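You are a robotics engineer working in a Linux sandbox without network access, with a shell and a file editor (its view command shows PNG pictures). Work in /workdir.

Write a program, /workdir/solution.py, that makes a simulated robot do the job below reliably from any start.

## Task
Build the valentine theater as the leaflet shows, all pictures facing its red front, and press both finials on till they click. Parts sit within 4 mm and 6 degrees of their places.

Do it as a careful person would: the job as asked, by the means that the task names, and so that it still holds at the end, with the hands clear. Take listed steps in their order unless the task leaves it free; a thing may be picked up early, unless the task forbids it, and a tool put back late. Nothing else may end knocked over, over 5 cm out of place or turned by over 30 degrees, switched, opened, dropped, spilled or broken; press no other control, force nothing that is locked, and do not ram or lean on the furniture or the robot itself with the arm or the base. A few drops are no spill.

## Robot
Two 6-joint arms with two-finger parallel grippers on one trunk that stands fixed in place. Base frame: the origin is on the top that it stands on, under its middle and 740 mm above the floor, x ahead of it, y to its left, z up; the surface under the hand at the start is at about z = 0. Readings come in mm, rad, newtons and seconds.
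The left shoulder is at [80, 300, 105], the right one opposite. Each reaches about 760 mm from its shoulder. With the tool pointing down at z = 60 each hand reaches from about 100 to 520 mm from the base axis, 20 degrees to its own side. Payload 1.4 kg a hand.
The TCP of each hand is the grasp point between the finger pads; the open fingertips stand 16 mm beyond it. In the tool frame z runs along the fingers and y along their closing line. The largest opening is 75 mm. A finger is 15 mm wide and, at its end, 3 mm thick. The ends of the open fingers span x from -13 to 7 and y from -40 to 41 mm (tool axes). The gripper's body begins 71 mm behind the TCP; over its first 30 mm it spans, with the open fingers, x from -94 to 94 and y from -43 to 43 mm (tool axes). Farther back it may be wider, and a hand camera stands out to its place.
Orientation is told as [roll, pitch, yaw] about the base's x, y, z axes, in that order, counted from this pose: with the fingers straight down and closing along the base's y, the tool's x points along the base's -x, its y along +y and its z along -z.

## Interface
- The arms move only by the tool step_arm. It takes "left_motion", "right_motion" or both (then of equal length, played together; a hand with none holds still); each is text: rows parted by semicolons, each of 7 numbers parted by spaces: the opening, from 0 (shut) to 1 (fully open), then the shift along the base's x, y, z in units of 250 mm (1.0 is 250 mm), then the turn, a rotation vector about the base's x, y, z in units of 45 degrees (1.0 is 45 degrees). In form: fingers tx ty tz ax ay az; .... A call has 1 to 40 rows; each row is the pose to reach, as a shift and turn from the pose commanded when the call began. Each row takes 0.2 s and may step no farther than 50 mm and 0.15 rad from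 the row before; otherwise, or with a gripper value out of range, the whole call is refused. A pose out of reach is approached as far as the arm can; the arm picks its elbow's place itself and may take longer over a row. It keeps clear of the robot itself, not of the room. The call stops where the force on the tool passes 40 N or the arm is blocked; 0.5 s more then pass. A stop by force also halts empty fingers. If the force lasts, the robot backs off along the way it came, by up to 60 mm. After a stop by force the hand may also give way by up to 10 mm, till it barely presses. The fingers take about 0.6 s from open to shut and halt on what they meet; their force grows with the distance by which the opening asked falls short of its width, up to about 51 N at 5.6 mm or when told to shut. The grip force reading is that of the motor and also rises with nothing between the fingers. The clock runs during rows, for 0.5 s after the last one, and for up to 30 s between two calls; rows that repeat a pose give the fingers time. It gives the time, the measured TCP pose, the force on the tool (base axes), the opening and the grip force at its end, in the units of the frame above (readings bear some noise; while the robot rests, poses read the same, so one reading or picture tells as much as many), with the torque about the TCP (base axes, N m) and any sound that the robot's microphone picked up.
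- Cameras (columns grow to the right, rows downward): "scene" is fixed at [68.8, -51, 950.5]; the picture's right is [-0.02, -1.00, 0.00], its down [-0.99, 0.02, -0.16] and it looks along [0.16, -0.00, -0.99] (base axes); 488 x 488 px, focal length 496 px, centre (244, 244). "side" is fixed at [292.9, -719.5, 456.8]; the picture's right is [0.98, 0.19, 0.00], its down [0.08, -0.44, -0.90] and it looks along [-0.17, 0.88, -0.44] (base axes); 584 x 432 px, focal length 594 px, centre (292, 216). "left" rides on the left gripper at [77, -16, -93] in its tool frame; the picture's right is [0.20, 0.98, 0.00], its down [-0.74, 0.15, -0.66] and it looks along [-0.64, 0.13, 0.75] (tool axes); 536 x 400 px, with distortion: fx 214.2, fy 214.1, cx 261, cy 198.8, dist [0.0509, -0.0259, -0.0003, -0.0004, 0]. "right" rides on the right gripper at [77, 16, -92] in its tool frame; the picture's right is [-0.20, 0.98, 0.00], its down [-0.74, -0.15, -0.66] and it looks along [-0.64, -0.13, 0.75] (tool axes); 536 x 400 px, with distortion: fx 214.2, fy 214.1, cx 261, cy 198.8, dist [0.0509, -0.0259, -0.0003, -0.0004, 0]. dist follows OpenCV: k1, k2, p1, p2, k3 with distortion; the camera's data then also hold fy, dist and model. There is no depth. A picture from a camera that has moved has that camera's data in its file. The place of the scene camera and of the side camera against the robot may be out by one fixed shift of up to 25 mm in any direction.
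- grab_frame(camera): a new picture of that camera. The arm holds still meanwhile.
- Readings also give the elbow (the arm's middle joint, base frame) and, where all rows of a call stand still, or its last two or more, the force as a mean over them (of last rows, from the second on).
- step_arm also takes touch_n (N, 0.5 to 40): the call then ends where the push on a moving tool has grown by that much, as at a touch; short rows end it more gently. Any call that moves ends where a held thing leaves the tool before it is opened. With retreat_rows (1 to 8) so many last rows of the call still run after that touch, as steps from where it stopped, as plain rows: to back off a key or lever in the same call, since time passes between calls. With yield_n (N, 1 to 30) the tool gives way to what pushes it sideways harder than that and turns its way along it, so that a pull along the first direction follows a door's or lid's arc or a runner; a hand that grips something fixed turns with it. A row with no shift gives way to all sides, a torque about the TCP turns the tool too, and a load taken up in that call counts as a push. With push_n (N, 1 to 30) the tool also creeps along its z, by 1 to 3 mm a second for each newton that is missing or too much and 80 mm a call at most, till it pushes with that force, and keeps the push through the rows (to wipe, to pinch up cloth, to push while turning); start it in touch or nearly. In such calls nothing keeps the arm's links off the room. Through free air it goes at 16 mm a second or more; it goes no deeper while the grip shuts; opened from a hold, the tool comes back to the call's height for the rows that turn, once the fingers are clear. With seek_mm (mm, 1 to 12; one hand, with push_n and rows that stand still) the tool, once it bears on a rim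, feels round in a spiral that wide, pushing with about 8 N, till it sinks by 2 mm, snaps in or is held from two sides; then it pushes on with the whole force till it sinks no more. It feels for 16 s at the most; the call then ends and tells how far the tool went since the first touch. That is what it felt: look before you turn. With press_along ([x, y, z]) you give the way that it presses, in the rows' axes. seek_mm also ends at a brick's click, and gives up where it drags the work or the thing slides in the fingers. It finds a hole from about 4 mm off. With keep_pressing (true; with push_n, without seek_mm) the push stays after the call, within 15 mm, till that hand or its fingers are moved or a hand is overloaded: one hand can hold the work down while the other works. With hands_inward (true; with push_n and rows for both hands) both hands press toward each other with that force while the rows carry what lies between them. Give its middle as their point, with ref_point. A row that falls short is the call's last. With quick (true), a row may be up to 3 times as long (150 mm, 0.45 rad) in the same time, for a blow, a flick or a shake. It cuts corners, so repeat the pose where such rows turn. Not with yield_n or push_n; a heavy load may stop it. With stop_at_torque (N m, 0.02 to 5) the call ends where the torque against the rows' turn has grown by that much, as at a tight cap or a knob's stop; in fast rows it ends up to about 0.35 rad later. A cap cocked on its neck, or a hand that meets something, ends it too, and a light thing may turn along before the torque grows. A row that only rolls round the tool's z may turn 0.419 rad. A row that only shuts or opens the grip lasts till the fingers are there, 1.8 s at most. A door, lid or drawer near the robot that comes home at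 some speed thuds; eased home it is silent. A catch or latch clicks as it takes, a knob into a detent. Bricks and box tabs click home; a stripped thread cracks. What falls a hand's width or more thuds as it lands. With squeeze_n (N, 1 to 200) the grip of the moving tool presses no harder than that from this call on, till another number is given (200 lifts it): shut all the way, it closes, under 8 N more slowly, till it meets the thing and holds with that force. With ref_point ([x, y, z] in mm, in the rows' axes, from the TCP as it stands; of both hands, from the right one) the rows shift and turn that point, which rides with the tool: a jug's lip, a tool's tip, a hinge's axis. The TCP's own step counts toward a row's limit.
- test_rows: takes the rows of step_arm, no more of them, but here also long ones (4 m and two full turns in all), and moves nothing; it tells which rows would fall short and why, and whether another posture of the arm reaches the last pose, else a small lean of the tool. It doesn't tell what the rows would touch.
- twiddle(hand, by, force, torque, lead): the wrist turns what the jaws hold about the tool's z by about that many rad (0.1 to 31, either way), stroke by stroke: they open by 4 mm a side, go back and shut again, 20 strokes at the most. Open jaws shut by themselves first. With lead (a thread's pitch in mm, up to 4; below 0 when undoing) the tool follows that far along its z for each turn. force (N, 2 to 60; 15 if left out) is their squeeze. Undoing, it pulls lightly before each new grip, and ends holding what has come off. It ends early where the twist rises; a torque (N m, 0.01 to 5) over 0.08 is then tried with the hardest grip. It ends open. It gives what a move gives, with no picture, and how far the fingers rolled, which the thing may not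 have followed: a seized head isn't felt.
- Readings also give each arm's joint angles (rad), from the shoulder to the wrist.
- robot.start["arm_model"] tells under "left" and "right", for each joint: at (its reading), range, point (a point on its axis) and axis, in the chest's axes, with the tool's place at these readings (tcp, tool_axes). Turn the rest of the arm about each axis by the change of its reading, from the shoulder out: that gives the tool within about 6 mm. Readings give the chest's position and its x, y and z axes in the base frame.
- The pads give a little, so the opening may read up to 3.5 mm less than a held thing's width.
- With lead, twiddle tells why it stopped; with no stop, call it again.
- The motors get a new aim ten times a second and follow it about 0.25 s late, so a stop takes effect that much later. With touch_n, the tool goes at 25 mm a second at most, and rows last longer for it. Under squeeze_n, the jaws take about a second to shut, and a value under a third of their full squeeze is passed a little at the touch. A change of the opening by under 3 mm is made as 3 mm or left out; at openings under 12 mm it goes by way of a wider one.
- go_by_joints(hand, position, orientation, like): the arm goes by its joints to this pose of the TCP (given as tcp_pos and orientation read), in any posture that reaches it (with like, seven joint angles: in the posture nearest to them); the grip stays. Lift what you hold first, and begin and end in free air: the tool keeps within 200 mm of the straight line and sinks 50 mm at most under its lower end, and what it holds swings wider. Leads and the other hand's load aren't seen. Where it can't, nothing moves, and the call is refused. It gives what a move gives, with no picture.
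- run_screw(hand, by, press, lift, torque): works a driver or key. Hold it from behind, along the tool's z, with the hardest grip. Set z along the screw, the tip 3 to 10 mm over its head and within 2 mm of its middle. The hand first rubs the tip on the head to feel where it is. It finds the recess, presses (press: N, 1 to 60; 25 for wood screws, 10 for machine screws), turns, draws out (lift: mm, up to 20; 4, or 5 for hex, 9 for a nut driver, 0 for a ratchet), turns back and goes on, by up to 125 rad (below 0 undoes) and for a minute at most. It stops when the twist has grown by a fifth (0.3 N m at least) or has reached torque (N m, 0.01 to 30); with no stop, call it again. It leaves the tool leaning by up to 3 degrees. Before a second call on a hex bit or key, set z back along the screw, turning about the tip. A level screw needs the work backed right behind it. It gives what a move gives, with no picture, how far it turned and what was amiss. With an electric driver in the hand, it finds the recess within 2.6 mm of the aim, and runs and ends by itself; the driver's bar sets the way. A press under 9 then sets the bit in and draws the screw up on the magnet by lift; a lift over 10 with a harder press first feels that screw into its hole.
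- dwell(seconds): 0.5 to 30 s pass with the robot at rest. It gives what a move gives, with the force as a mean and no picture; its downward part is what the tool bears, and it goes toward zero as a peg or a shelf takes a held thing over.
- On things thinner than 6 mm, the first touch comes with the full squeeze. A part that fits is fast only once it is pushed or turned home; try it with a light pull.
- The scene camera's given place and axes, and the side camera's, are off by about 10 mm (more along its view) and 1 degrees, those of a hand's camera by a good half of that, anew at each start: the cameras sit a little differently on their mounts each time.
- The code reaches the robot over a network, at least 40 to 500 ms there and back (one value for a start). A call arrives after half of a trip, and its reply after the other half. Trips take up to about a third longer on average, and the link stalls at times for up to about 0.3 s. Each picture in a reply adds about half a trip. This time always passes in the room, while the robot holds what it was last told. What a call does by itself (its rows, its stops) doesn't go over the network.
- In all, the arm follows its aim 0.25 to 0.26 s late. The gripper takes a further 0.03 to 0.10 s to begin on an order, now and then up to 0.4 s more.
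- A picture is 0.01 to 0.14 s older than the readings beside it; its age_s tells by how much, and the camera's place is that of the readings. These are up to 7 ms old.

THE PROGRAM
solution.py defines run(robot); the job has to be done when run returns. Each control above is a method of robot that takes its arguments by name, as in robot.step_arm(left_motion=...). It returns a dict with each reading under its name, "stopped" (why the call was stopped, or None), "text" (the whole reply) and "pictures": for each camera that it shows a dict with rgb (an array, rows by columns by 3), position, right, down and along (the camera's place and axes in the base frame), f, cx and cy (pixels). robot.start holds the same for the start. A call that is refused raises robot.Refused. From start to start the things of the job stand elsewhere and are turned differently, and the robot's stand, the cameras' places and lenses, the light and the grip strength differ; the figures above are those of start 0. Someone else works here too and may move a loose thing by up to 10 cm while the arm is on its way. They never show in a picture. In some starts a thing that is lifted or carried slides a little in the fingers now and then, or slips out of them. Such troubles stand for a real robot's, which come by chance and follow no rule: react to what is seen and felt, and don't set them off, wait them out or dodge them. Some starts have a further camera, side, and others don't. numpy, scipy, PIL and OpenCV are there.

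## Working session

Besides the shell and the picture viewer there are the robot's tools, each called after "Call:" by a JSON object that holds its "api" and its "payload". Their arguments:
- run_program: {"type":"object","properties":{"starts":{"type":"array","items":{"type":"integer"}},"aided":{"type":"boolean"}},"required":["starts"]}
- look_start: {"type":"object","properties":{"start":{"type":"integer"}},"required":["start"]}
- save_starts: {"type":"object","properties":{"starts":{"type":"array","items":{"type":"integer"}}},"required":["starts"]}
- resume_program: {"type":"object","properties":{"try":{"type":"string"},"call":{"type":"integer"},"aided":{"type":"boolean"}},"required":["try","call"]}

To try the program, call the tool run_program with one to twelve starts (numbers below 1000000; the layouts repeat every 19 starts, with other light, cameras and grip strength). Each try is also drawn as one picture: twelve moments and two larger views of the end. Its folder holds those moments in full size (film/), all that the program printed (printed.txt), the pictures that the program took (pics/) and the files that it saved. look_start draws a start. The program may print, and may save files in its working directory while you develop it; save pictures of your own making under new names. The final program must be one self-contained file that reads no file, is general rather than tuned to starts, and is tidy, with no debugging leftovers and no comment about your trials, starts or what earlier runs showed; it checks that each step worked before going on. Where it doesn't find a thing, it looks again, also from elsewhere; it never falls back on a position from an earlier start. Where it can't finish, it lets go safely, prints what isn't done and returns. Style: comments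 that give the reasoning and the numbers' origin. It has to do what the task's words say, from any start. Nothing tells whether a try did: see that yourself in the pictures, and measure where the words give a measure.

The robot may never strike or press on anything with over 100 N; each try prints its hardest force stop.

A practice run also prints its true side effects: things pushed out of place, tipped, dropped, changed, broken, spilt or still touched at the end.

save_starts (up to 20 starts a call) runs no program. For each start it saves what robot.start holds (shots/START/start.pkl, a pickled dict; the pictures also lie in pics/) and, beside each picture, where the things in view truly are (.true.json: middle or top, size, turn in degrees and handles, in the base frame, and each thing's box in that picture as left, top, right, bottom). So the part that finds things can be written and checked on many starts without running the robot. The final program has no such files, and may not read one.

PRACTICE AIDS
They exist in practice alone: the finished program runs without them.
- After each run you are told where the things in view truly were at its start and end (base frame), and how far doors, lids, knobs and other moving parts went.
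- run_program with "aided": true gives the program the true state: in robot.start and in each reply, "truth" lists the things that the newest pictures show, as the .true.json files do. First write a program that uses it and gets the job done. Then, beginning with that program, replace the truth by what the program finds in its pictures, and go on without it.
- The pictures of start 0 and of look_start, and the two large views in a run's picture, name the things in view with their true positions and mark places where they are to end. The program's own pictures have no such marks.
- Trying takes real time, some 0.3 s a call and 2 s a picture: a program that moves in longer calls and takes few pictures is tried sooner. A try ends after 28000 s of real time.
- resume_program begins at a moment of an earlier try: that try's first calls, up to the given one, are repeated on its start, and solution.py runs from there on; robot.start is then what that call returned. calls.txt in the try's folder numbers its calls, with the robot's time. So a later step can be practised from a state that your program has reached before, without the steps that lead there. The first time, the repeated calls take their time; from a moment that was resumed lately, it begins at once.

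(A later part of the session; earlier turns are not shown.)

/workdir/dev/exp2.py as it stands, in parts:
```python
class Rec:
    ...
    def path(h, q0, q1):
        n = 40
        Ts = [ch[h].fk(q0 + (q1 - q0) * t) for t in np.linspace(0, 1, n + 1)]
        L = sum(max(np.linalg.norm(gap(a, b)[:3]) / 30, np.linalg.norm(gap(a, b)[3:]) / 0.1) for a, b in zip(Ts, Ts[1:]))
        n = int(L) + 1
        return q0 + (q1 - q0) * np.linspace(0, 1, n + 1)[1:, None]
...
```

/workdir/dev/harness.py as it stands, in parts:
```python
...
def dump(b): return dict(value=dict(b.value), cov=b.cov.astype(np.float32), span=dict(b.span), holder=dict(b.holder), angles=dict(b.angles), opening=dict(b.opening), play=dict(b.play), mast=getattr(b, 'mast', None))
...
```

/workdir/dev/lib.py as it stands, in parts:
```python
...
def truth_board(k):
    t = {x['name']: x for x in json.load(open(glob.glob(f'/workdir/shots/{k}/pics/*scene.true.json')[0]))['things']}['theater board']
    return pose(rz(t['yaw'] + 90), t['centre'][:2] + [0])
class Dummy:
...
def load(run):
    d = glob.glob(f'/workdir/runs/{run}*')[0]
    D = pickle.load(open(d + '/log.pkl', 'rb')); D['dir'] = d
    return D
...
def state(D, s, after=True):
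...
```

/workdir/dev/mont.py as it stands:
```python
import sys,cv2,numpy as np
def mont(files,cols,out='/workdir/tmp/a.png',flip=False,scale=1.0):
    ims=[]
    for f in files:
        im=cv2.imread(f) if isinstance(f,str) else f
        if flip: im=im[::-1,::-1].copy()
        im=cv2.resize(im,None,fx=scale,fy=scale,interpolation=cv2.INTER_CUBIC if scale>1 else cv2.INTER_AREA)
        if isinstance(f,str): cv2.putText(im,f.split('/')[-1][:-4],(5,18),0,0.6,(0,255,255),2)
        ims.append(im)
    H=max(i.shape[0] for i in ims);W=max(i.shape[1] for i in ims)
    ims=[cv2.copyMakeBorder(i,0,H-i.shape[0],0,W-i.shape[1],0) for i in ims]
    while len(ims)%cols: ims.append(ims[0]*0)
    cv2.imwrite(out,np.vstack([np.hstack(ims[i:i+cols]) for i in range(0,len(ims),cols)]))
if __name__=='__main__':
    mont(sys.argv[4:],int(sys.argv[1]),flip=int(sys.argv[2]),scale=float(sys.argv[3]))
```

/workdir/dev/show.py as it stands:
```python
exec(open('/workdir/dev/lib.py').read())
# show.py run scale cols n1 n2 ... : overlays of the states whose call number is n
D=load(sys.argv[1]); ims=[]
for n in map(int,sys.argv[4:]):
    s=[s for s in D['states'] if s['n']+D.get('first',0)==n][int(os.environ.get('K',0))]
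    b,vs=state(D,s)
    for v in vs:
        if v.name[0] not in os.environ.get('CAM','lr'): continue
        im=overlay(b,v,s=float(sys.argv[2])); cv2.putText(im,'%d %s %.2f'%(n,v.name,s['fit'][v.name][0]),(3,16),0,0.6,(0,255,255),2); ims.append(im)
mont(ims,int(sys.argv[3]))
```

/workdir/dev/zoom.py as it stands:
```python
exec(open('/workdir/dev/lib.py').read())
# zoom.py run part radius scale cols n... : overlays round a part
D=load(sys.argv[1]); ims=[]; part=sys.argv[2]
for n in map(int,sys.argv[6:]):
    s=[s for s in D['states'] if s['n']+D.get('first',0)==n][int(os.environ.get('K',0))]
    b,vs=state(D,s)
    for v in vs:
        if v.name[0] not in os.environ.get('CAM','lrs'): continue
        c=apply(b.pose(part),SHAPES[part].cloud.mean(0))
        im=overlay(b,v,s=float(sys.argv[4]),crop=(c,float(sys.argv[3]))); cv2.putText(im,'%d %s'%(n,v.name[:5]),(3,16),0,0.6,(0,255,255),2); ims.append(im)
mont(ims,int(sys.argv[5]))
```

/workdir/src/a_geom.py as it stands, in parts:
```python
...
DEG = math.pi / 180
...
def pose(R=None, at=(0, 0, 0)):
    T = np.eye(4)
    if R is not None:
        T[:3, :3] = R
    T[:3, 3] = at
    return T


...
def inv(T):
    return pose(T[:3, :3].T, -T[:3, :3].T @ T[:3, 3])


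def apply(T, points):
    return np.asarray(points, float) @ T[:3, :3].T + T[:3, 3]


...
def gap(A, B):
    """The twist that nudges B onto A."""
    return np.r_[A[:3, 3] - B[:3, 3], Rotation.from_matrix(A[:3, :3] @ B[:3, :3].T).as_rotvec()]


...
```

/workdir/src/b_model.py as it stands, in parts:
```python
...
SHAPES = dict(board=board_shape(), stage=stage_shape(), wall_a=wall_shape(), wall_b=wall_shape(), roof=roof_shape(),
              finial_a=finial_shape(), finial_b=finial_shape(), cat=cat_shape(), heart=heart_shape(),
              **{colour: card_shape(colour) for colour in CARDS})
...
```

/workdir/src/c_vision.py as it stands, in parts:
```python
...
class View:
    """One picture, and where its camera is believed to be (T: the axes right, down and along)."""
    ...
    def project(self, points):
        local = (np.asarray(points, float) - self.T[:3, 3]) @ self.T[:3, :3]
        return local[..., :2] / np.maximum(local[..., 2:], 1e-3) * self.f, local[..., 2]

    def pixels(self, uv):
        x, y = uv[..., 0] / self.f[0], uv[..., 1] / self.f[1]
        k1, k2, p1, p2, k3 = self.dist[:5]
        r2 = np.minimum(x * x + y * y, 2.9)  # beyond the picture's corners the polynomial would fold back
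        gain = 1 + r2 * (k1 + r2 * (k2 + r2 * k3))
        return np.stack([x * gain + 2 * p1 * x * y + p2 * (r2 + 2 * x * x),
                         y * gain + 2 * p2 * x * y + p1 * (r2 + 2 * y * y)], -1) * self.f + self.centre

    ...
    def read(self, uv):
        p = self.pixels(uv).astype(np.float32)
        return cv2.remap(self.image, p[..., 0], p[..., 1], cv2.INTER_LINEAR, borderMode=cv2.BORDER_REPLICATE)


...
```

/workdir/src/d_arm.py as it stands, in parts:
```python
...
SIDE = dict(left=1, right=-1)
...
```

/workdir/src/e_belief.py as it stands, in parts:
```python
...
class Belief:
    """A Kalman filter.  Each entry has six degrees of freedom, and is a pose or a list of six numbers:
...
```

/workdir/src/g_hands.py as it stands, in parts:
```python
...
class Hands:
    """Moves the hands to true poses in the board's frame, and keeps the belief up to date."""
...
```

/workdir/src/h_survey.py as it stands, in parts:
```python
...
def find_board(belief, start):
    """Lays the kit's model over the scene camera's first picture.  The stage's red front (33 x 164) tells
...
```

View /workdir/tmp/a.png

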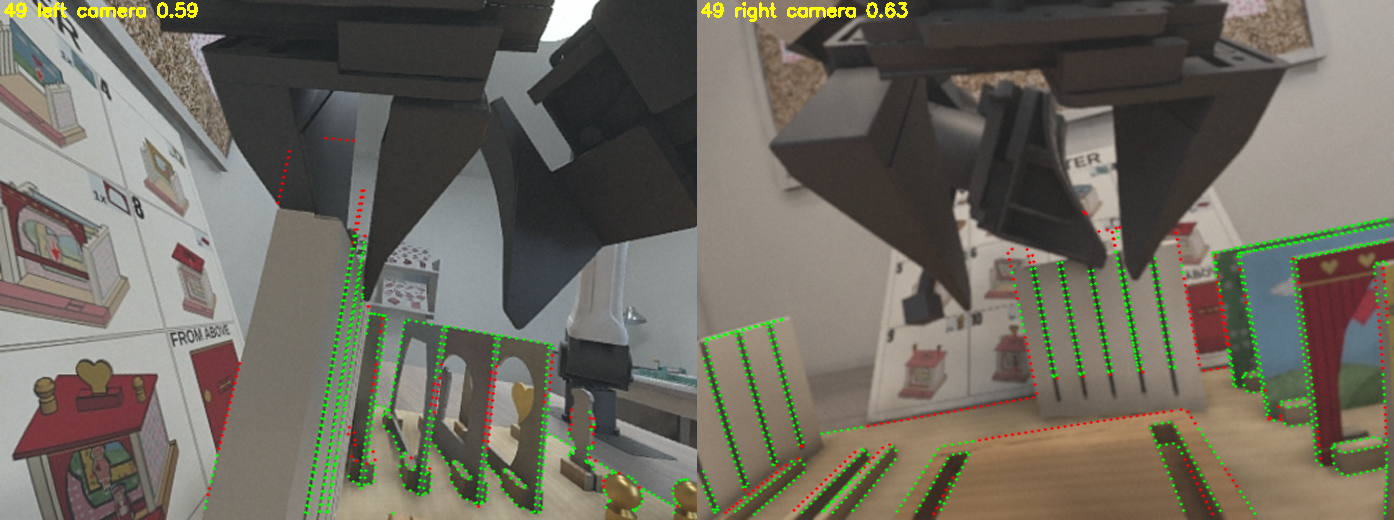

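```bash
cd /workdir && K=1 python3 dev/show.py 013_start23 1.0 2 13 15 19 21; python3 - <<'E'
exec(open('/workdir/dev/lib.py').read())
for r in (23,20,24,25,26,27,29,30,31,33,34,36):
    D=load('013_start%d'%r); S=D['states']; a=S[0]['before']['value']; z=S[-1]['after']
    print(r,*[ '%s base %s jo %s cam %s'%(h[0],np.round(gap(z[h+' base'],a[h+' base'])*np.r_[1,1,1,[1/DEG]*3],1),np.round((z[h+' joints']-a[h+' joints'])/DEG,1),np.round(gap(z[h+' camera'],a[h+' camera'])*np.r_[1,1,1,[1/DEG]*3],1)) for h in SIDE],sep='\n   ')
E
```

```text
23
   l base [-1.3 -1.2 -1.9 -0.1  0.1  0.8] jo [ 0.  -0.3  0.2  1.   0.6 -2.9] cam [  5.8  -0.  -15.6  -0.6  -0.1   0.1]
   r base [-7.9 -1.5  0.1 -0.  -0.1  0.3] jo [ 0.  -0.1 -0.1 -0.9  0.8 -0.3] cam [ 8.5 -0.4 -6.1  0.1 -0.1  0. ]
20
   l base [-28.6 -14.2   0.1  -0.    0.4  -0.2] jo [-0.  -0.3 -0.  -0.9 -1.4 -4.3] cam [ 5.5  2.1  0.1  0.1 -0.  -0.7]
   r base [-22.8 -20.5  -0.6  -0.1  -0.7  -0.5] jo [-0.   0.5  0.4 -0.2 -2.4  4.6] cam [-0.9  0.2 -1.4 -0.1 -0.9  0.1]
24
   l base [-23.6   5.7   0.2   0.    0.1   0.4] jo [ 0.  -0.4  0.1 -3.1  1.2  2.3] cam [-9.8 -2.7  8.7  0.1  0.1  0.2]
   r base [-14.1   7.8   0.8   0.2   0.4   0.6] jo [ 0.  -0.5  0.3 -1.2  1.4 -1.5] cam [ 4.2 -2.4 -5.7 -0.2  0.2 -0.6]
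25
   l base [ 4.4 -4.7 -0.1 -0.2  0.2 -0.2] jo [-0.  -0.2  0.1 -1.2 -1.3 -2.6] cam [ 2.6  3.4 -1.  -0.1 -0.2 -0.4]
   r base [10.  -5.1 -0.1  0.1  0.2  0.5] jo [ 0.  -0.2  0.1 -0.6  0.6  1.2] cam [ 7.   0.2 -5.5 -0.6  0.5 -0.5]
26
   l base [-9.1  9.5  1.5  0.2 -0.   0. ] jo [-0.   0.4 -0.6 -3.4  0.8  0.1] cam [ 0.1 -3.3  1.8 -0.4 -0.1 -0.1]
   r base [ 1.1  7.7  1.4  0.3 -0.3 -0.8] jo [-0.   0.2  0.7 -1.5 -0.7  4.7] cam [ 9.9  7.9 -7.6 -0.6  0.1 -0. ]
27
   l base [ -9.9 -10.4  -0.4   0.    0.2   0.3] jo [ 0.  -0.2  0.2  0.9  0.7  1.8] cam [ 2.3 -1.1 -3.   0.4 -0.2  0. ]
   r base [-10.  -11.8  -0.3  -0.1  -0.2  -0.1] jo [ 0.   0.2  0.2  0.8 -0.8  0.9] cam [-3.1 -7.5  6.3 -0.5  0.8  0.4]
29
   l base [-10.1   4.7   1.6  -0.1   0.2  -0.7] jo [-0.  -0.1  0.1 -1.7 -1.7 -1.6] cam [-0.1  4.2 -0.1 -0.1  0.2 -0.2]
   r base [-8.   4.1  0.8  0.  -0.2 -0.3] jo [-0.   0.2  0.3 -0.8 -0.5  0.8] cam [ 10.5   1.7 -13.6  -0.3   0.1  -0.1]
30
   l base [-13.6   3.    1.4   0.1   0.2  -0.7] jo [-0.   0.   0.1 -0.6  0.1  2.5] cam [ 9.7  2.7 -6.4 -0.2  0.1 -0.3]
   r base [-11.3   5.3  -0.7   0.    0.3  -0.8] jo [-0.  -0.3  0.3  1.5 -1.1 -4.5] cam [-1.   6.9 -7.8 -0.4 -0.1  0.7]
31
   l base [-35.6   8.9   1.1  -0.    0.1   0.7] jo [ 0.  -0.1  0.3 -0.8  0.3 -0.5] cam [  5.5  -2.5 -10.7   0.   -0.3   0.3]
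   r base [-17.8   9.7  -0.6   0.    0.1   1. ] jo [ 0.  -0.1  0.2  1.9  0.8 -1.4] cam [-10.7  -7.1   6.7   0.2   0.1   0.2]
33
   l base [-17.1 -10.8  -0.7  -0.    0.1   0.4] jo [ 0.  -0.2 -0.   0.3  0.1 -0.5] cam [-3.5 -1.5  4.   0.1 -0.2 -0.3]
   r base [-27.5  -4.8   1.5   0.3   0.2   1.2] jo [ 0.  -0.2  0.  -3.1  3.8  0.3] cam [ 1.6 -2.4 -2.6 -0.4 -0.   0.3]
34
   l base [-1.2 -0.8 -3.2  0.1  0.2  0.5] jo [ 0.  -0.  -0.4  3.4  0.1  1.6] cam [-0.7 -0.2  3.4 -0.1  0.   0.4]
   r base [ 4.7  0.6 -1.3  0.2  0.1  0.7] jo [ 0.   0.1  0.2  2.4 -0.1 -0.4] cam [ 14.3  -4.7 -11.5  -0.1  -0.3   0.3]
36
   l base [-19.9   6.6   3.2   0.1  -0.3   0.5] jo [ 0.   0.2  0.5 -2.5  0.8 -1.7] cam [ 0.4 -0.9  2.  -0.2  0.5 -0.3]
   r base [-3.2 14.2 -1.5 -0.  -0.1  0.4] jo [-0.   0.   0.1  1.6  1.8 -6.4] cam [ 3.1 -4.5  1.8 -0.3 -0.5 -0.2]
```

View /workdir/tmp/a.png

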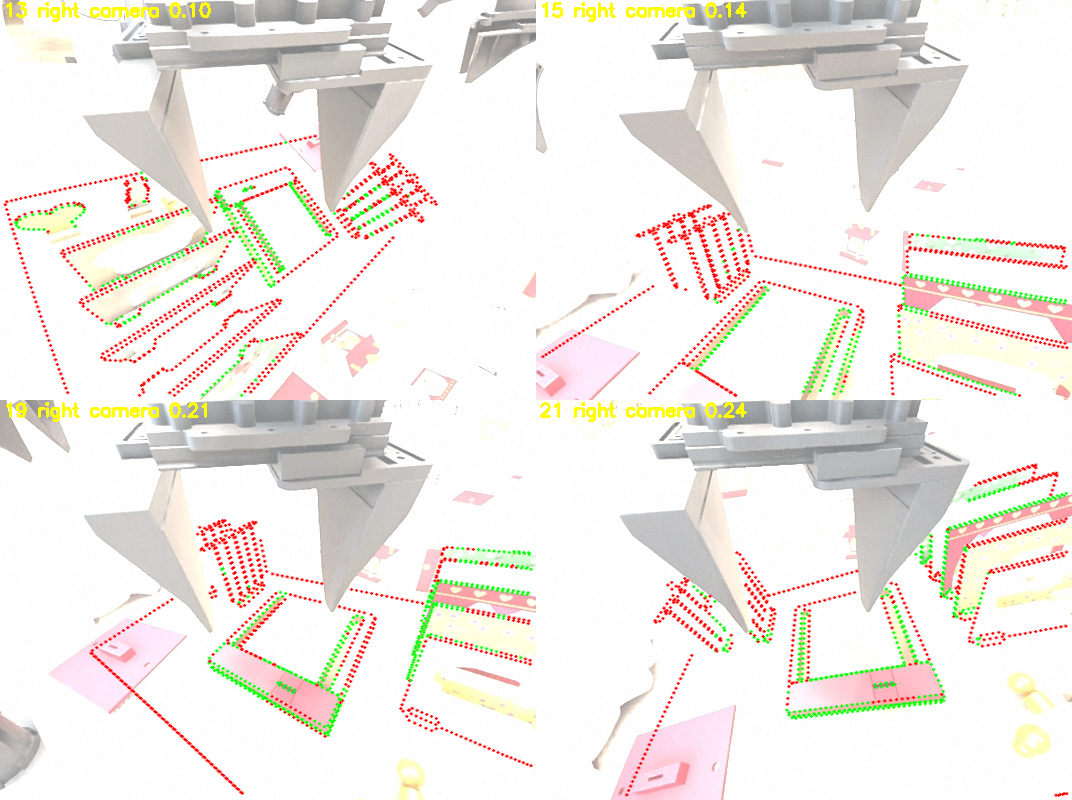

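```bash
cd /workdir && python3 - <<'E'
exec(open('/workdir/dev/lib.py').read())
ims=[cv2.imread(f) for f in ['runs/013_start23/pics/000_right.png','runs/013_start23/pics/000_left.png','shots/4/pics/000_right.png','runs/013_start23/pics/039_right.png']]
mont(ims,2)
for d in sorted(glob.glob('runs/01[23]_*')):
    out=[]
    for c in ('left','right','scene'):
        fs=sorted(glob.glob(d+'/pics/*_%s.png'%c)); fs=[f for f in fs]
        m=[np.median(cv2.imread(f)) for f in fs[:6]]
        out.append(c[0]+str([int(x) for x in m]))
    print(d,*out)
print(open('runs/013_start23/pics/019_right.json').read())
for k in range(19):
    print(k,[ (int(np.mean(cv2.imread(f'shots/{k}/pics/000_{c}.png'))), round(float((cv2.imread(f'shots/{k}/pics/000_{c}.png').min(2)>250).mean()),2)) for c in ('left','right','scene')])
E
```

```text
runs/012_start0 l[101, 119, 124, 124, 127, 111] r[98, 122, 100, 92, 101, 102] s[130, 127, 127, 127, 127, 127]
runs/012_start16 l[101, 105, 109, 106, 106, 114] r[137, 137, 118, 136, 114, 112] s[150, 149, 148, 148, 148, 148]
runs/012_start2 l[117, 142, 130, 124, 131, 121] r[103, 135, 119, 108, 128, 110] s[126, 127, 125, 126, 126, 126]
runs/012_start9 l[92, 93, 102, 83, 88, 91] r[144, 130, 135, 128, 115, 127] s[126, 126, 125, 126, 126, 125]
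runs/013_start20 l[109, 106, 117, 110, 110, 116] r[109, 116, 103, 109, 110, 99] s[135, 133, 132, 132, 132, 132]
runs/013_start23 l[125, 139, 139, 132, 143] r[255, 254, 254, 255, 254, 254] s[141]
runs/013_start24 l[117, 118, 124, 97, 115, 120] r[116, 102, 109, 125, 112, 104] s[128, 124, 123, 123, 123, 123]
runs/013_start25 l[97, 104, 92, 96, 113, 111] r[114, 118, 122, 123, 121, 131] s[136, 134, 134, 135, 135, 135]
runs/013_start26 l[98, 107, 109, 102, 100, 101] r[130, 128, 115, 129, 107, 128] s[131, 129, 127, 127, 127, 127]
runs/013_start27 l[103, 111, 120, 119, 113, 104] r[118, 123, 115, 114, 109, 115] s[133, 131, 131, 131, 131, 131]
runs/013_start29 l[98, 115, 109, 111, 101, 94] r[105, 104, 113, 123, 108, 104] s[134, 130, 129, 129, 129, 129]
runs/013_start30 l[119, 118, 139, 120, 108, 112] r[100, 99, 109, 106, 113, 87] s[127, 127, 124, 125, 125, 125]
runs/013_start31 l[111, 116, 128, 119, 125, 125] r[115, 128, 123, 122, 112, 98] s[134, 132, 131, 131, 131, 131]
runs/013_start33 l[124, 119, 145, 119, 134, 131] r[116, 114, 112, 123, 113, 100] s[141, 139, 139, 139, 139, 137]
runs/013_start34 l[103, 115, 121, 103, 106, 114] r[125, 114, 102, 120, 119, 105] s[130, 130, 129, 130, 130, 129]
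runs/013_start36 l[107, 112, 133, 122, 107, 91] r[123, 113, 124, 119, 124, 128] s[122, 118, 117, 117, 117, 118]
{"position": [403.6, -139.7, 305.9], "right": [-0.5432, -0.7265, -0.4208], "down": [-0.8013, 0.299, 0.5181], "along": [-0.2506, 0.6188, -0.7445], "f": 214.2, "cx": 261.0, "cy": 198.8, "fy": 214.1, "dist": [0.0509, -0.0259, -0.0003, -0.0004, 0], "model": "radial", "age_s": 0.126}
0 [(106, 0.0), (92, 0.0), (126, 0.0)]
1 [(99, 0.0), (105, 0.0), (129, 0.0)]
2 [(110, 0.0), (101, 0.0), (127, 0.0)]
3 [(102, 0.0), (133, 0.0), (117, 0.0)]
4 [(128, 0.0), (119, 0.0), (128, 0.0)]
5 [(109, 0.0), (118, 0.0), (130, 0.0)]
6 [(95, 0.0), (104, 0.0), (107, 0.0)]
7 [(107, 0.0), (118, 0.0), (118, 0.0)]
8 [(109, 0.0), (118, 0.0), (126, 0.0)]
9 [(96, 0.0), (136, 0.0), (123, 0.0)]
10 [(115, 0.0), (121, 0.0), (130, 0.0)]
11 [(116, 0.0), (108, 0.0), (135, 0.0)]
12 [(102, 0.0), (105, 0.0), (124, 0.0)]
13 [(86, 0.0), (91, 0.0), (130, 0.0)]
14 [(121, 0.0), (111, 0.0), (140, 0.0)]
15 [(102, 0.0), (119, 0.0), (126, 0.0)]
16 [(104, 0.0), (128, 0.0), (145, 0.0)]
17 [(100, 0.0), (101, 0.0), (124, 0.0)]
18 [(105, 0.0), (106, 0.0), (119, 0.0)]
```

View /workdir/tmp/a.png

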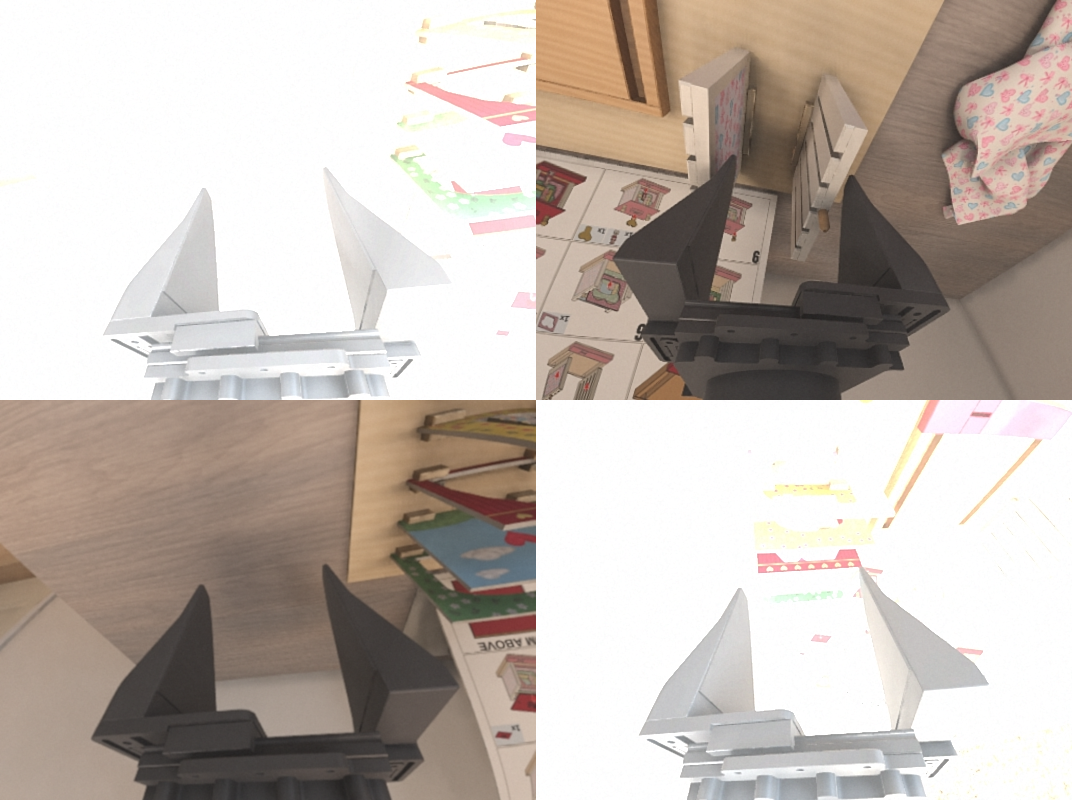

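Call:
{"api": "save_starts", "payload": {"starts": [23,5000,5001,5002,5003,5004,5005,5006,5007,5008,5009,5010,5011,5012,5013,5014,5015,5016,5017,5018]}}

```text
shots/23: start.pkl, pics/000_scene.true.json, pics/000_right.true.json, pics/000_left.true.json, pics/000_side.true.json
shots/5000: start.pkl, pics/000_scene.true.json, pics/000_right.true.json, pics/000_left.true.json, pics/000_side.true.json
shots/5001: start.pkl, pics/000_scene.true.json, pics/000_right.true.json, pics/000_left.true.json, pics/000_side.true.json
shots/5002: start.pkl, pics/000_scene.true.json, pics/000_right.true.json, pics/000_left.true.json, pics/000_side.true.json
shots/5003: start.pkl, pics/000_scene.true.json, pics/000_right.true.json, pics/000_left.true.json, pics/000_side.true.json
shots/5004: start.pkl, pics/000_scene.true.json, pics/000_right.true.json, pics/000_left.true.json, pics/000_side.true.json
shots/5005: start.pkl, pics/000_scene.true.json, pics/000_right.true.json, pics/000_left.true.json, pics/000_side.true.json
shots/5006: start.pkl, pics/000_scene.true.json, pics/000_right.true.json, pics/000_left.true.json, pics/000_side.true.json
shots/5007: start.pkl, pics/000_scene.true.json, pics/000_right.true.json, pics/000_left.true.json, pics/000_side.true.json
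shots/5008: start.pkl, pics/000_scene.true.json, pics/000_right.true.json, pics/000_left.true.json, pics/000_side.true.json
shots/5009: start.pkl, pics/000_scene.true.json, pics/000_right.true.json, pics/000_left.true.json, pics/000_side.true.json
shots/5010: start.pkl, pics/000_scene.true.json, pics/000_right.true.json, pics/000_left.true.json, pics/000_side.true.json
shots/5011: start.pkl, pics/000_scene.true.json, pics/000_right.true.json, pics/000_left.true.json, pics/000_side.true.json
shots/5012: start.pkl, pics/000_scene.true.json, pics/000_right.true.json, pics/000_left.true.json, pics/000_side.true.json
shots/5013: start.pkl, pics/000_scene.true.json, pics/000_right.true.json, pics/000_left.true.json, pics/000_side.true.json
shots/5014: start.pkl, pics/000_scene.true.json, pics/000_right.true.json, pics/000_left.true.json, pics/000_side.true.json
shots/5015: start.pkl, pics/000_scene.true.json, pics/000_right.true.json, pics/000_left.true.json, pics/000_side.true.json
shots/5016: start.pkl, pics/000_scene.true.json, pics/000_right.true.json, pics/000_left.true.json, pics/000_side.true.json
shots/5017: start.pkl, pics/000_scene.true.json, pics/000_right.true.json, pics/000_left.true.json, pics/000_side.true.json
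shots/5018: start.pkl, pics/000_scene.true.json, pics/000_right.true.json, pics/000_left.true.json, pics/000_side.true.json
```

```bash
cd /workdir && python3 - <<'E'
import cv2,numpy as np,os
for k in [23]+list(range(5000,5019)):
    print(k,k%19,[ int(np.median(cv2.imread(f'shots/{k}/pics/000_{c}.png'))) for c in ('left','right','scene','side') if os.path.exists(f'shots/{k}/pics/000_{c}.png')])
E
```

```text
23 4 [125, 255, 141, 122]
5000 3 [92, 112, 125, 126]
5001 4 [139, 112, 131, 128]
5002 5 [101, 112, 119, 125]
5003 6 [99, 105, 132, 110]
5004 7 [112, 126, 118, 117]
5005 8 [106, 118, 130, 119]
5006 9 [95, 109, 100, 140]
5007 10 [107, 122, 138, 120]
5008 11 [101, 114, 136, 120]
5009 12 [104, 116, 133, 106]
5010 13 [104, 94, 140, 147]
5011 14 [127, 125, 132, 122]
5012 15 [97, 108, 121, 110]
5013 16 [90, 108, 121, 105]
5014 17 [102, 126, 125, 122]
5015 18 [97, 107, 136, 122]
5016 0 [99, 107, 130, 130]
5017 1 [73, 143, 134, 114]
5018 2 [126, 113, 115, 124]
```

```bash
cd /workdir && grep -n "finial" runs/013_start27/said.txt | cut -c1-170 | head -40; grep -A3 "PLAN finial_a" runs/013_start27/said.txt | grep width | cut -c1-120
```

```text
2:[21] spot finial_a scene camera 0.51 [ -77.14 -144.29    6.  ] 0 
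3:[21] spot finial_b scene camera 0.29 [-128.57 -125.      6.  ] 0 
4:[21] spot finial_b scene camera 0.23 [-127.4 -125.     6. ] 0 
18:[60] spot finial_b scene camera 0.29 [-126.43 -125.      6.  ] 0 
19:[60] spot finial_b scene camera 0.24 [-127.4 -125.     6. ] 0 
37:[109] spot finial_b scene camera 0.28 [-126.43 -125.      6.  ] 0 
38:[109] spot finial_b scene camera 0.25 [-127.4 -125.     6. ] 0 
56:[153] spot finial_b scene camera 0.33 [-126.43 -125.      6.  ] 0 
57:[153] spot finial_b scene camera 0.24 [-127.4 -125.     6. ] 0 
74:[201] spot finial_b scene camera 0.33 [-126.43 -125.      6.  ] 0 
75:[201] spot finial_b scene camera 0.25 [-127.4 -125.     6. ] 0 
91:[251] spot finial_b scene camera 0.28 [-126.43 -125.      6.  ] 0 
92:[251] spot finial_b scene camera 0.23 [-127.4 -125.     6. ] 0 
108:[301] spot finial_b scene camera 0.3 [-126.43 -125.      6.  ] 0 
109:[301] spot finial_b scene camera 0.2 [-127.4 -125.     6. ] 0 
125:[351] spot finial_b scene camera 0.29 [-126.43 -125.      6.  ] 0 
126:[351] spot finial_b scene camera 0.22 [-127.4 -125.     6. ] 0 
142:[400] spot finial_b scene camera 0.29 [-126.43 -125.      6.  ] 0 
143:[400] spot finial_b scene camera 0.24 [-127.4 -125.     6. ] 0 
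158:[439] spot finial_b scene camera 0.29 [-126.43 -125.      6.  ] 0 
159:[439] spot finial_b scene camera 0.22 [-127.4 -125.     6. ] 0 
160:[439] mark finial_a
161:[439] PLAN finial_a left hd-30 t45 at(0, 0, 24.4) 0 False None
162:[442] approach finial_a [ 0.05 36.  ] [ 0.03 -0.01  0.01 -0.    0.    0.27]
163:[442] spot? finial_a left camera stays -0.43 shown 1.00 best 0.41 False
164:[442] spot finial_a left camera 0.41 [-103.28 -150.45   13.94] 15 lying
165:[442] TROUBLE the finial_a is not where it was seen
166:[445] spot? finial_a scene camera stays -0.13 shown 1.00 best 0.47 False
167:[445] spot finial_a scene camera 0.47 [ -75.64 -146.21    6.  ] 0 
168:[445] spot finial_b scene camera 0.29 [-128.57 -125.      6.  ] 0 
169:[445] spot finial_b scene camera 0.22 [-127.4 -125.     6. ] 0 
170:[445] mark finial_a
171:[445] PLAN finial_a left hd-45 t45 at(0, 0, 24.4) 0 False None
172:[448] approach finial_a [ 0.14 37.  ] [ 1.28  0.85  0.02  0.   -0.    1.9 ]
173:[453] approach finial_a [ 0.14 33.  ] [-0.01  0.07 -0.    0.   -0.   -5.45]
175:[459] TROUBLE the fingers closed to 0 mm on the finial_a
176:[463] spot? finial_a scene camera stays 0.31 shown 1.00 best 0.69 False
177:[463] spot finial_a scene camera 0.69 [ -79.81 -146.21   13.94] 0 lying
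178:[463] spot finial_b scene camera 0.32 [-128.57 -125.      6.  ] 0 
179:[463] spot finial_b scene camera 0.24 [-127.4 -125.     6. ] 0 
[458] width 0.0 35.7 [0.2, -0.7, 0.8] [-0.08  0.04 -0.28 -0.09  0.09 -0.02]
[470] width 14.7 53.1 [-0.3, -0.1, 0.1] [-0.37 -0.07 -0.06 -0.18  0.05  0.2 ]
[480] width 14.7 52.8 [0.7, -0.3, -0.1] [ 0.06 -0.75  0.17  0.1   0.11 -0.15]
[491] width 14.7 52.8 [-0.7, 0.1, 0.4] [ 0.46  0.65 -0.38 -0.09 -0.14 -0.06]
[504] width 14.7 53.4 [-0.2, 1.1, 0.1] [-0.05 -0.07 -0.91 -0.19  0.21  0.01]
[515] width 14.7 53.1 [-0.9, -1.5, 0.6] [-0.16 -0.04  0.57 -0.08 -0.04  0.  ]
[525] width 14.7 53.0 [-0.6, -0.2, -0.1] [-0.42 -0.13  0.46 -0.09  0.    0.08]
[536] width 14.7 53.3 [0.1, -0.5, 0.5] [-0.12 -0.4  -0.1   0.13  0.04  0.24]
[547] width 14.7 52.7 [-0.1, 0.1, 2.0] [ 0.1   0.42  0.32 -0.32  0.03  0.08]
[558] width 14.7 53.1 [0.0, 0.3, -0.4] [ 0.21 -0.18 -0.36 -0.22 -0.03  0.09]
[568] width 14.7 53.3 [-0.2, 0.0, 0.0] [ 0.18  0.47 -0.07 -0.26  0.13 -0.08]
```

```bash
cd /workdir && grep -E "^\[(46|47|48)[0-9]\]" runs/013_start27/said.txt | cut -c1-150; CAM=lrs python3 dev/zoom.py 013_start27 finial_a 45 4 4 442 448 453 463 465 467; python3 -c "
import json
for t in json.load(open('shots/8/pics/000_scene.true.json'))['things']:
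    if 'finial' in t['name'] or 'board' in t['name']: print(t)"
```

```text
[463] spot? finial_a scene camera stays 0.31 shown 1.00 best 0.69 False
[463] spot finial_a scene camera 0.69 [ -79.81 -146.21   13.94] 0 lying
[463] spot finial_b scene camera 0.32 [-128.57 -125.      6.  ] 0 
[463] spot finial_b scene camera 0.24 [-127.4 -125.     6. ] 0 
[463] mark finial_a
[463] PLAN finial_a right hd0 t85 at(0, 0, 24.4) 0 False None
[465] approach finial_a [ 0.25 38.  ] [ 1.34 -0.76  0.   -0.    0.    3.94]
[468] approach finial_a [ 0.15 38.  ] [ 0.15  0.24  0.   -0.    0.   -0.24]
[470] width 14.7 53.1 [-0.3, -0.1, 0.1] [-0.37 -0.07 -0.06 -0.18  0.05  0.2 ]
[471] TROUBLE the fingers closed to 15 mm on the finial_a
[474] spot finial_b scene camera 0.31 [-126.43 -125.      6.  ] 0 
[474] spot finial_b scene camera 0.23 [-127.4 -125.     6. ] 0 
[474] mark finial_a
[474] PLAN finial_a right hd0 t85 at(0, 0, 24.4) 0 False None
[476] approach finial_a [ 0.16 38.  ] [-0.09  0.01 -0.   -0.    0.   -0.5 ]
[478] approach finial_a [ 0.13 38.  ] [ 0.09 -0.09  0.   -0.    0.    0.31]
[480] width 14.7 52.8 [0.7, -0.3, -0.1] [ 0.06 -0.75  0.17  0.1   0.11 -0.15]
[481] TROUBLE the fingers closed to 15 mm on the finial_a
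[484] spot finial_b scene camera 0.29 [-126.43 -125.      6.  ] 0 
[484] spot finial_b scene camera 0.23 [-127.4 -125.     6. ] 0 
[484] mark finial_a
[484] PLAN finial_a right hd0 t85 at(0, 0, 24.4) 0 False None
[486] approach finial_a [ 0.17 38.  ] [-0.11  0.01  0.   -0.    0.    0.07]
[489] approach finial_a [ 0.14 38.  ] [-0.03  0.03 -0.   -0.    0.    0.19]
{'name': 'gold finial', 'centre': [272.0, -202.0, 16.0], 'size': [21.0, 21.0, 34.0], 'yaw': 134.0, 'tilt': 83, 'foot_top_z': [0.0, 31.0], 'box': [258, 214, 276, 228]}
{'name': 'gold finial', 'centre': [218.0, -185.0, 23.0], 'size': [21.0, 21.0, 34.0], 'yaw': -90.0, 'tilt': 0, 'foot_top_z': [6.0, 40.0], 'box': [280, 234, 290, 247]}
{'name': 'theater board', 'centre': [345.0, -60.0, 10.0], 'size': [600.0, 320.0, 19.0], 'yaw': -90.0, 'tilt': 0, 'foot_top_z': [0.0, 19.0], 'box': [40, 114, 346, 427]}Traceback (most recent call last):
  File "/workdir/dev/zoom.py", line 5, in <module>
    s=[s for s in D['states'] if s['n']+D.get('first',0)==n][int(os.environ.get('K',0))]
      ~~~~~~~~~~~~~~~~~~~~~~~~~~~~~~~~~~~~~~~~~~~~~~~~~~~~~~^^^^^^^^^^^^^^^^^^^^^^^^^^^^
IndexError: list index out of range
```

View /workdir/tmp/a.png

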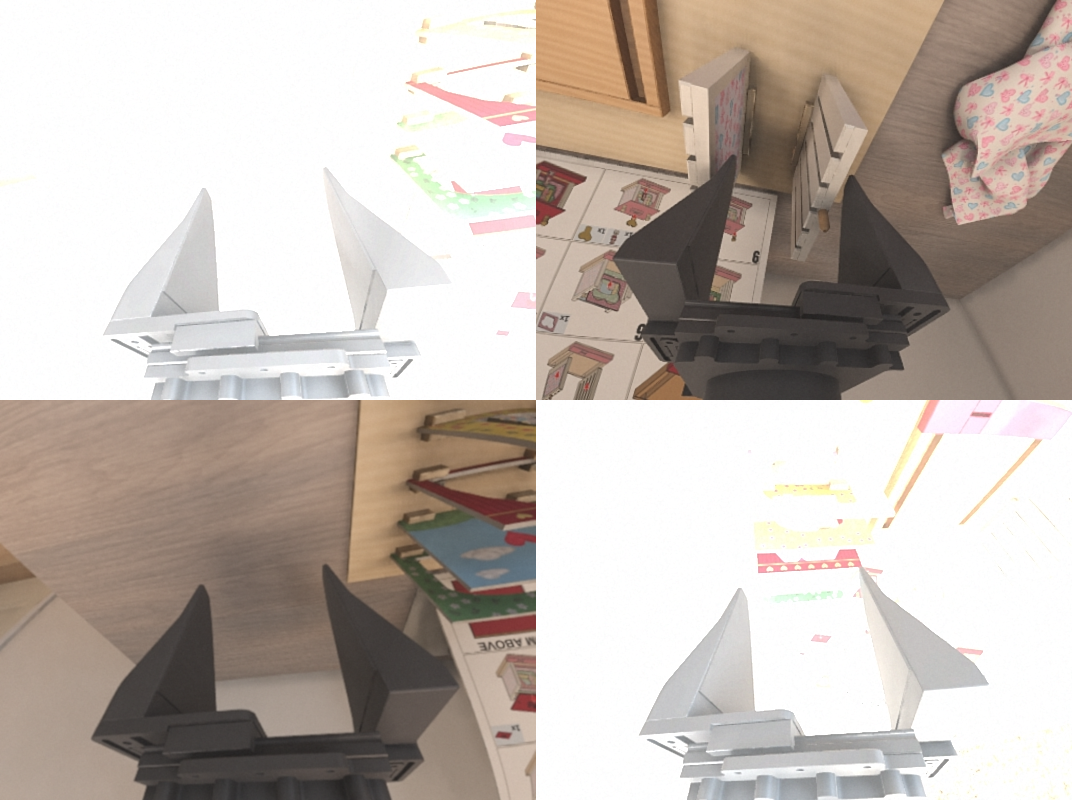

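```bash
cd /workdir && rm tmp/a.png; CAM=lrs python3 dev/zoom.py 013_start27 finial_a 40 4 4 439 442 448 453 463 465 468 478
```

```text
(no output)
```

View /workdir/tmp/a.png

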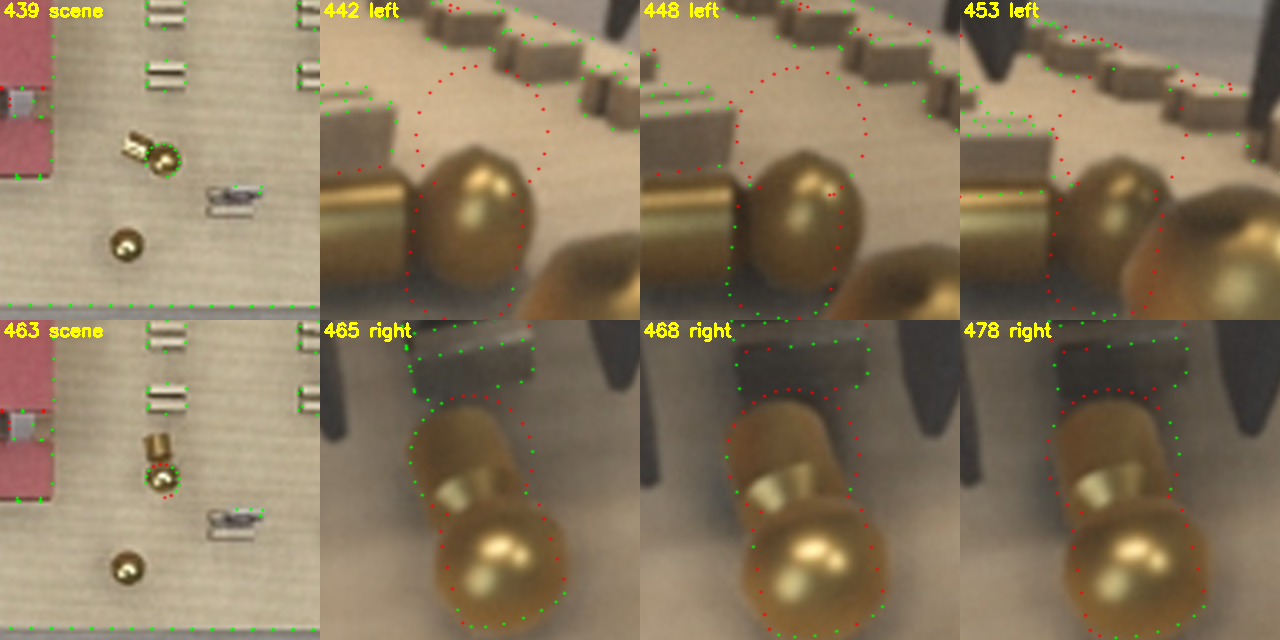

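```bash
cd /workdir && cat > dev/t31.py <<'E'
exec(open('/workdir/dev/lib.py').read())
import re
def say(*a): pass
items=[]
# scene pictures of the saved starts, with truth
for k in [*range(19),*range(5000,5019)]:
    st=pickle.load(open(f'shots/{k}/start.pkl','rb')); b=Belief(); H=Hands(Dummy(st),b); find_board(b,st)
    v=View('scene camera',st['pictures']['scene']); v.T=b.pose(v.name); B=inv(truth_board(k))
    tr=[dict(at=apply(B,t['centre']),tilt=t['tilt'],yaw=t['yaw']) for t in json.load(open(f'shots/{k}/pics/000_scene.true.json'))['things'] if 'finial' in t['name']]
    items.append(dict(tag=str(k),b=b,v=v,truth=tr))
pickle.dump([dict(i,b=i['b'].__dict__,v=dict(i['v'].__dict__,image=(i['v'].image*128).astype(np.uint8))) for i in items],open('tmp/fin_scene.pkl','wb'))
items=[]
for d in sorted(glob.glob('runs/01[23]_*')):
    D=load(d[5:])
    for n,part in re.findall(r'\[(\d+)\] approach (finial_.)',open(d+'/said.txt').read()):
        s=[s for s in D['states'] if s['n']==int(n)][0]; b,vs=state(D,s)
        items.append(dict(tag=d[-2:]+':'+n,b=b,v=vs[0],part=part))
pickle.dump([dict(i,b=i['b'].__dict__,v=dict(i['v'].__dict__,image=(i['v'].image*128).astype(np.uint8))) for i in items],open('tmp/fin_hand.pkl','wb'))
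print(len(items))
E
time python3 dev/t31.py; cat dev/mont.py
```

```text
96
import sys,cv2,numpy as np
def mont(files,cols,out='/workdir/tmp/a.png',flip=False,scale=1.0):
    ims=[]
    for f in files:
        im=cv2.imread(f) if isinstance(f,str) else f
        if flip: im=im[::-1,::-1].copy()
        im=cv2.resize(im,None,fx=scale,fy=scale,interpolation=cv2.INTER_CUBIC if scale>1 else cv2.INTER_AREA)
        if isinstance(f,str): cv2.putText(im,f.split('/')[-1][:-4],(5,18),0,0.6,(0,255,255),2)
        ims.append(im)
    H=max(i.shape[0] for i in ims);W=max(i.shape[1] for i in ims)
    ims=[cv2.copyMakeBorder(i,0,H-i.shape[0],0,W-i.shape[1],0) for i in ims]
    while len(ims)%cols: ims.append(ims[0]*0)
    cv2.imwrite(out,np.vstack([np.hstack(ims[i:i+cols]) for i in range(0,len(ims),cols)]))
if __name__=='__main__':
    mont(sys.argv[4:],int(sys.argv[1]),flip=int(sys.argv[2]),scale=float(sys.argv[3]))
real	0m21.169s
user	0m29.661s
sys	0m1.535s
```

```bash
cd /workdir && cat > dev/fin.py <<'E'
exec(open('/workdir/dev/lib.py').read())
def say(*a): pass
def items(kind):
    out=[]
    for i in pickle.load(open(f'/workdir/tmp/fin_{kind}.pkl','rb')):
        b=Belief(); b.__dict__.update(i['b']); v=View.__new__(View); v.__dict__.update(i['v']); v.image=v.image.astype(np.float32)/128
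        out.append(dict(i,b=b,v=v))
    return out
def crop(v,at,mm,size,poses=(),tag=''):
    uv,z=v.project(np.array(at,float)); c=v.pixels(uv); s=size/(2*mm*v.f[0]/z)
    M=np.array([[s,0,size/2-s*c[0]],[0,s,size/2-s*c[1]]])
    im=cv2.warpAffine(np.clip(v.image[:,:,::-1]*128,0,255).astype(np.uint8),M,(size,size),flags=cv2.INTER_CUBIC)
    for T,col in poses:
        for k,solid in enumerate(SHAPES['finial_a'].solids):
            p=(v.pixels(v.project(apply(T,solid.points))[0])-c)*s+size/2
            cv2.polylines(im,[cv2.convexHull(np.rint(p*16).astype(np.int32))],True,col if k==0 else (255,0,0),1,cv2.LINE_AA,4)
    if 'scene' not in v.name: im=im[::-1,::-1].copy()
    cv2.putText(im,tag,(2,11),0,0.38,(0,0,0),1)
    return im
E
cat > dev/t32.py <<'E'
exec(open('/workdir/dev/fin.py').read())
ims=[]
for i in items('scene'):
    for t in i['truth']: ims.append(crop(i['v'],t['at'],32,110,tag='%s t%d'%(i['tag'],t['tilt'])))
mont(ims,13,out='tmp/a.png')
ims=[]
for i in items('hand')[::2]:
    T=i['b'].pose(i['part']); ims.append(crop(i['v'],apply(T,(0,0,17)),40,150,tag=i['tag']))
mont(ims,10,out='tmp/b.png')
E
python3 dev/t32.py
```

```text
(no output)
```

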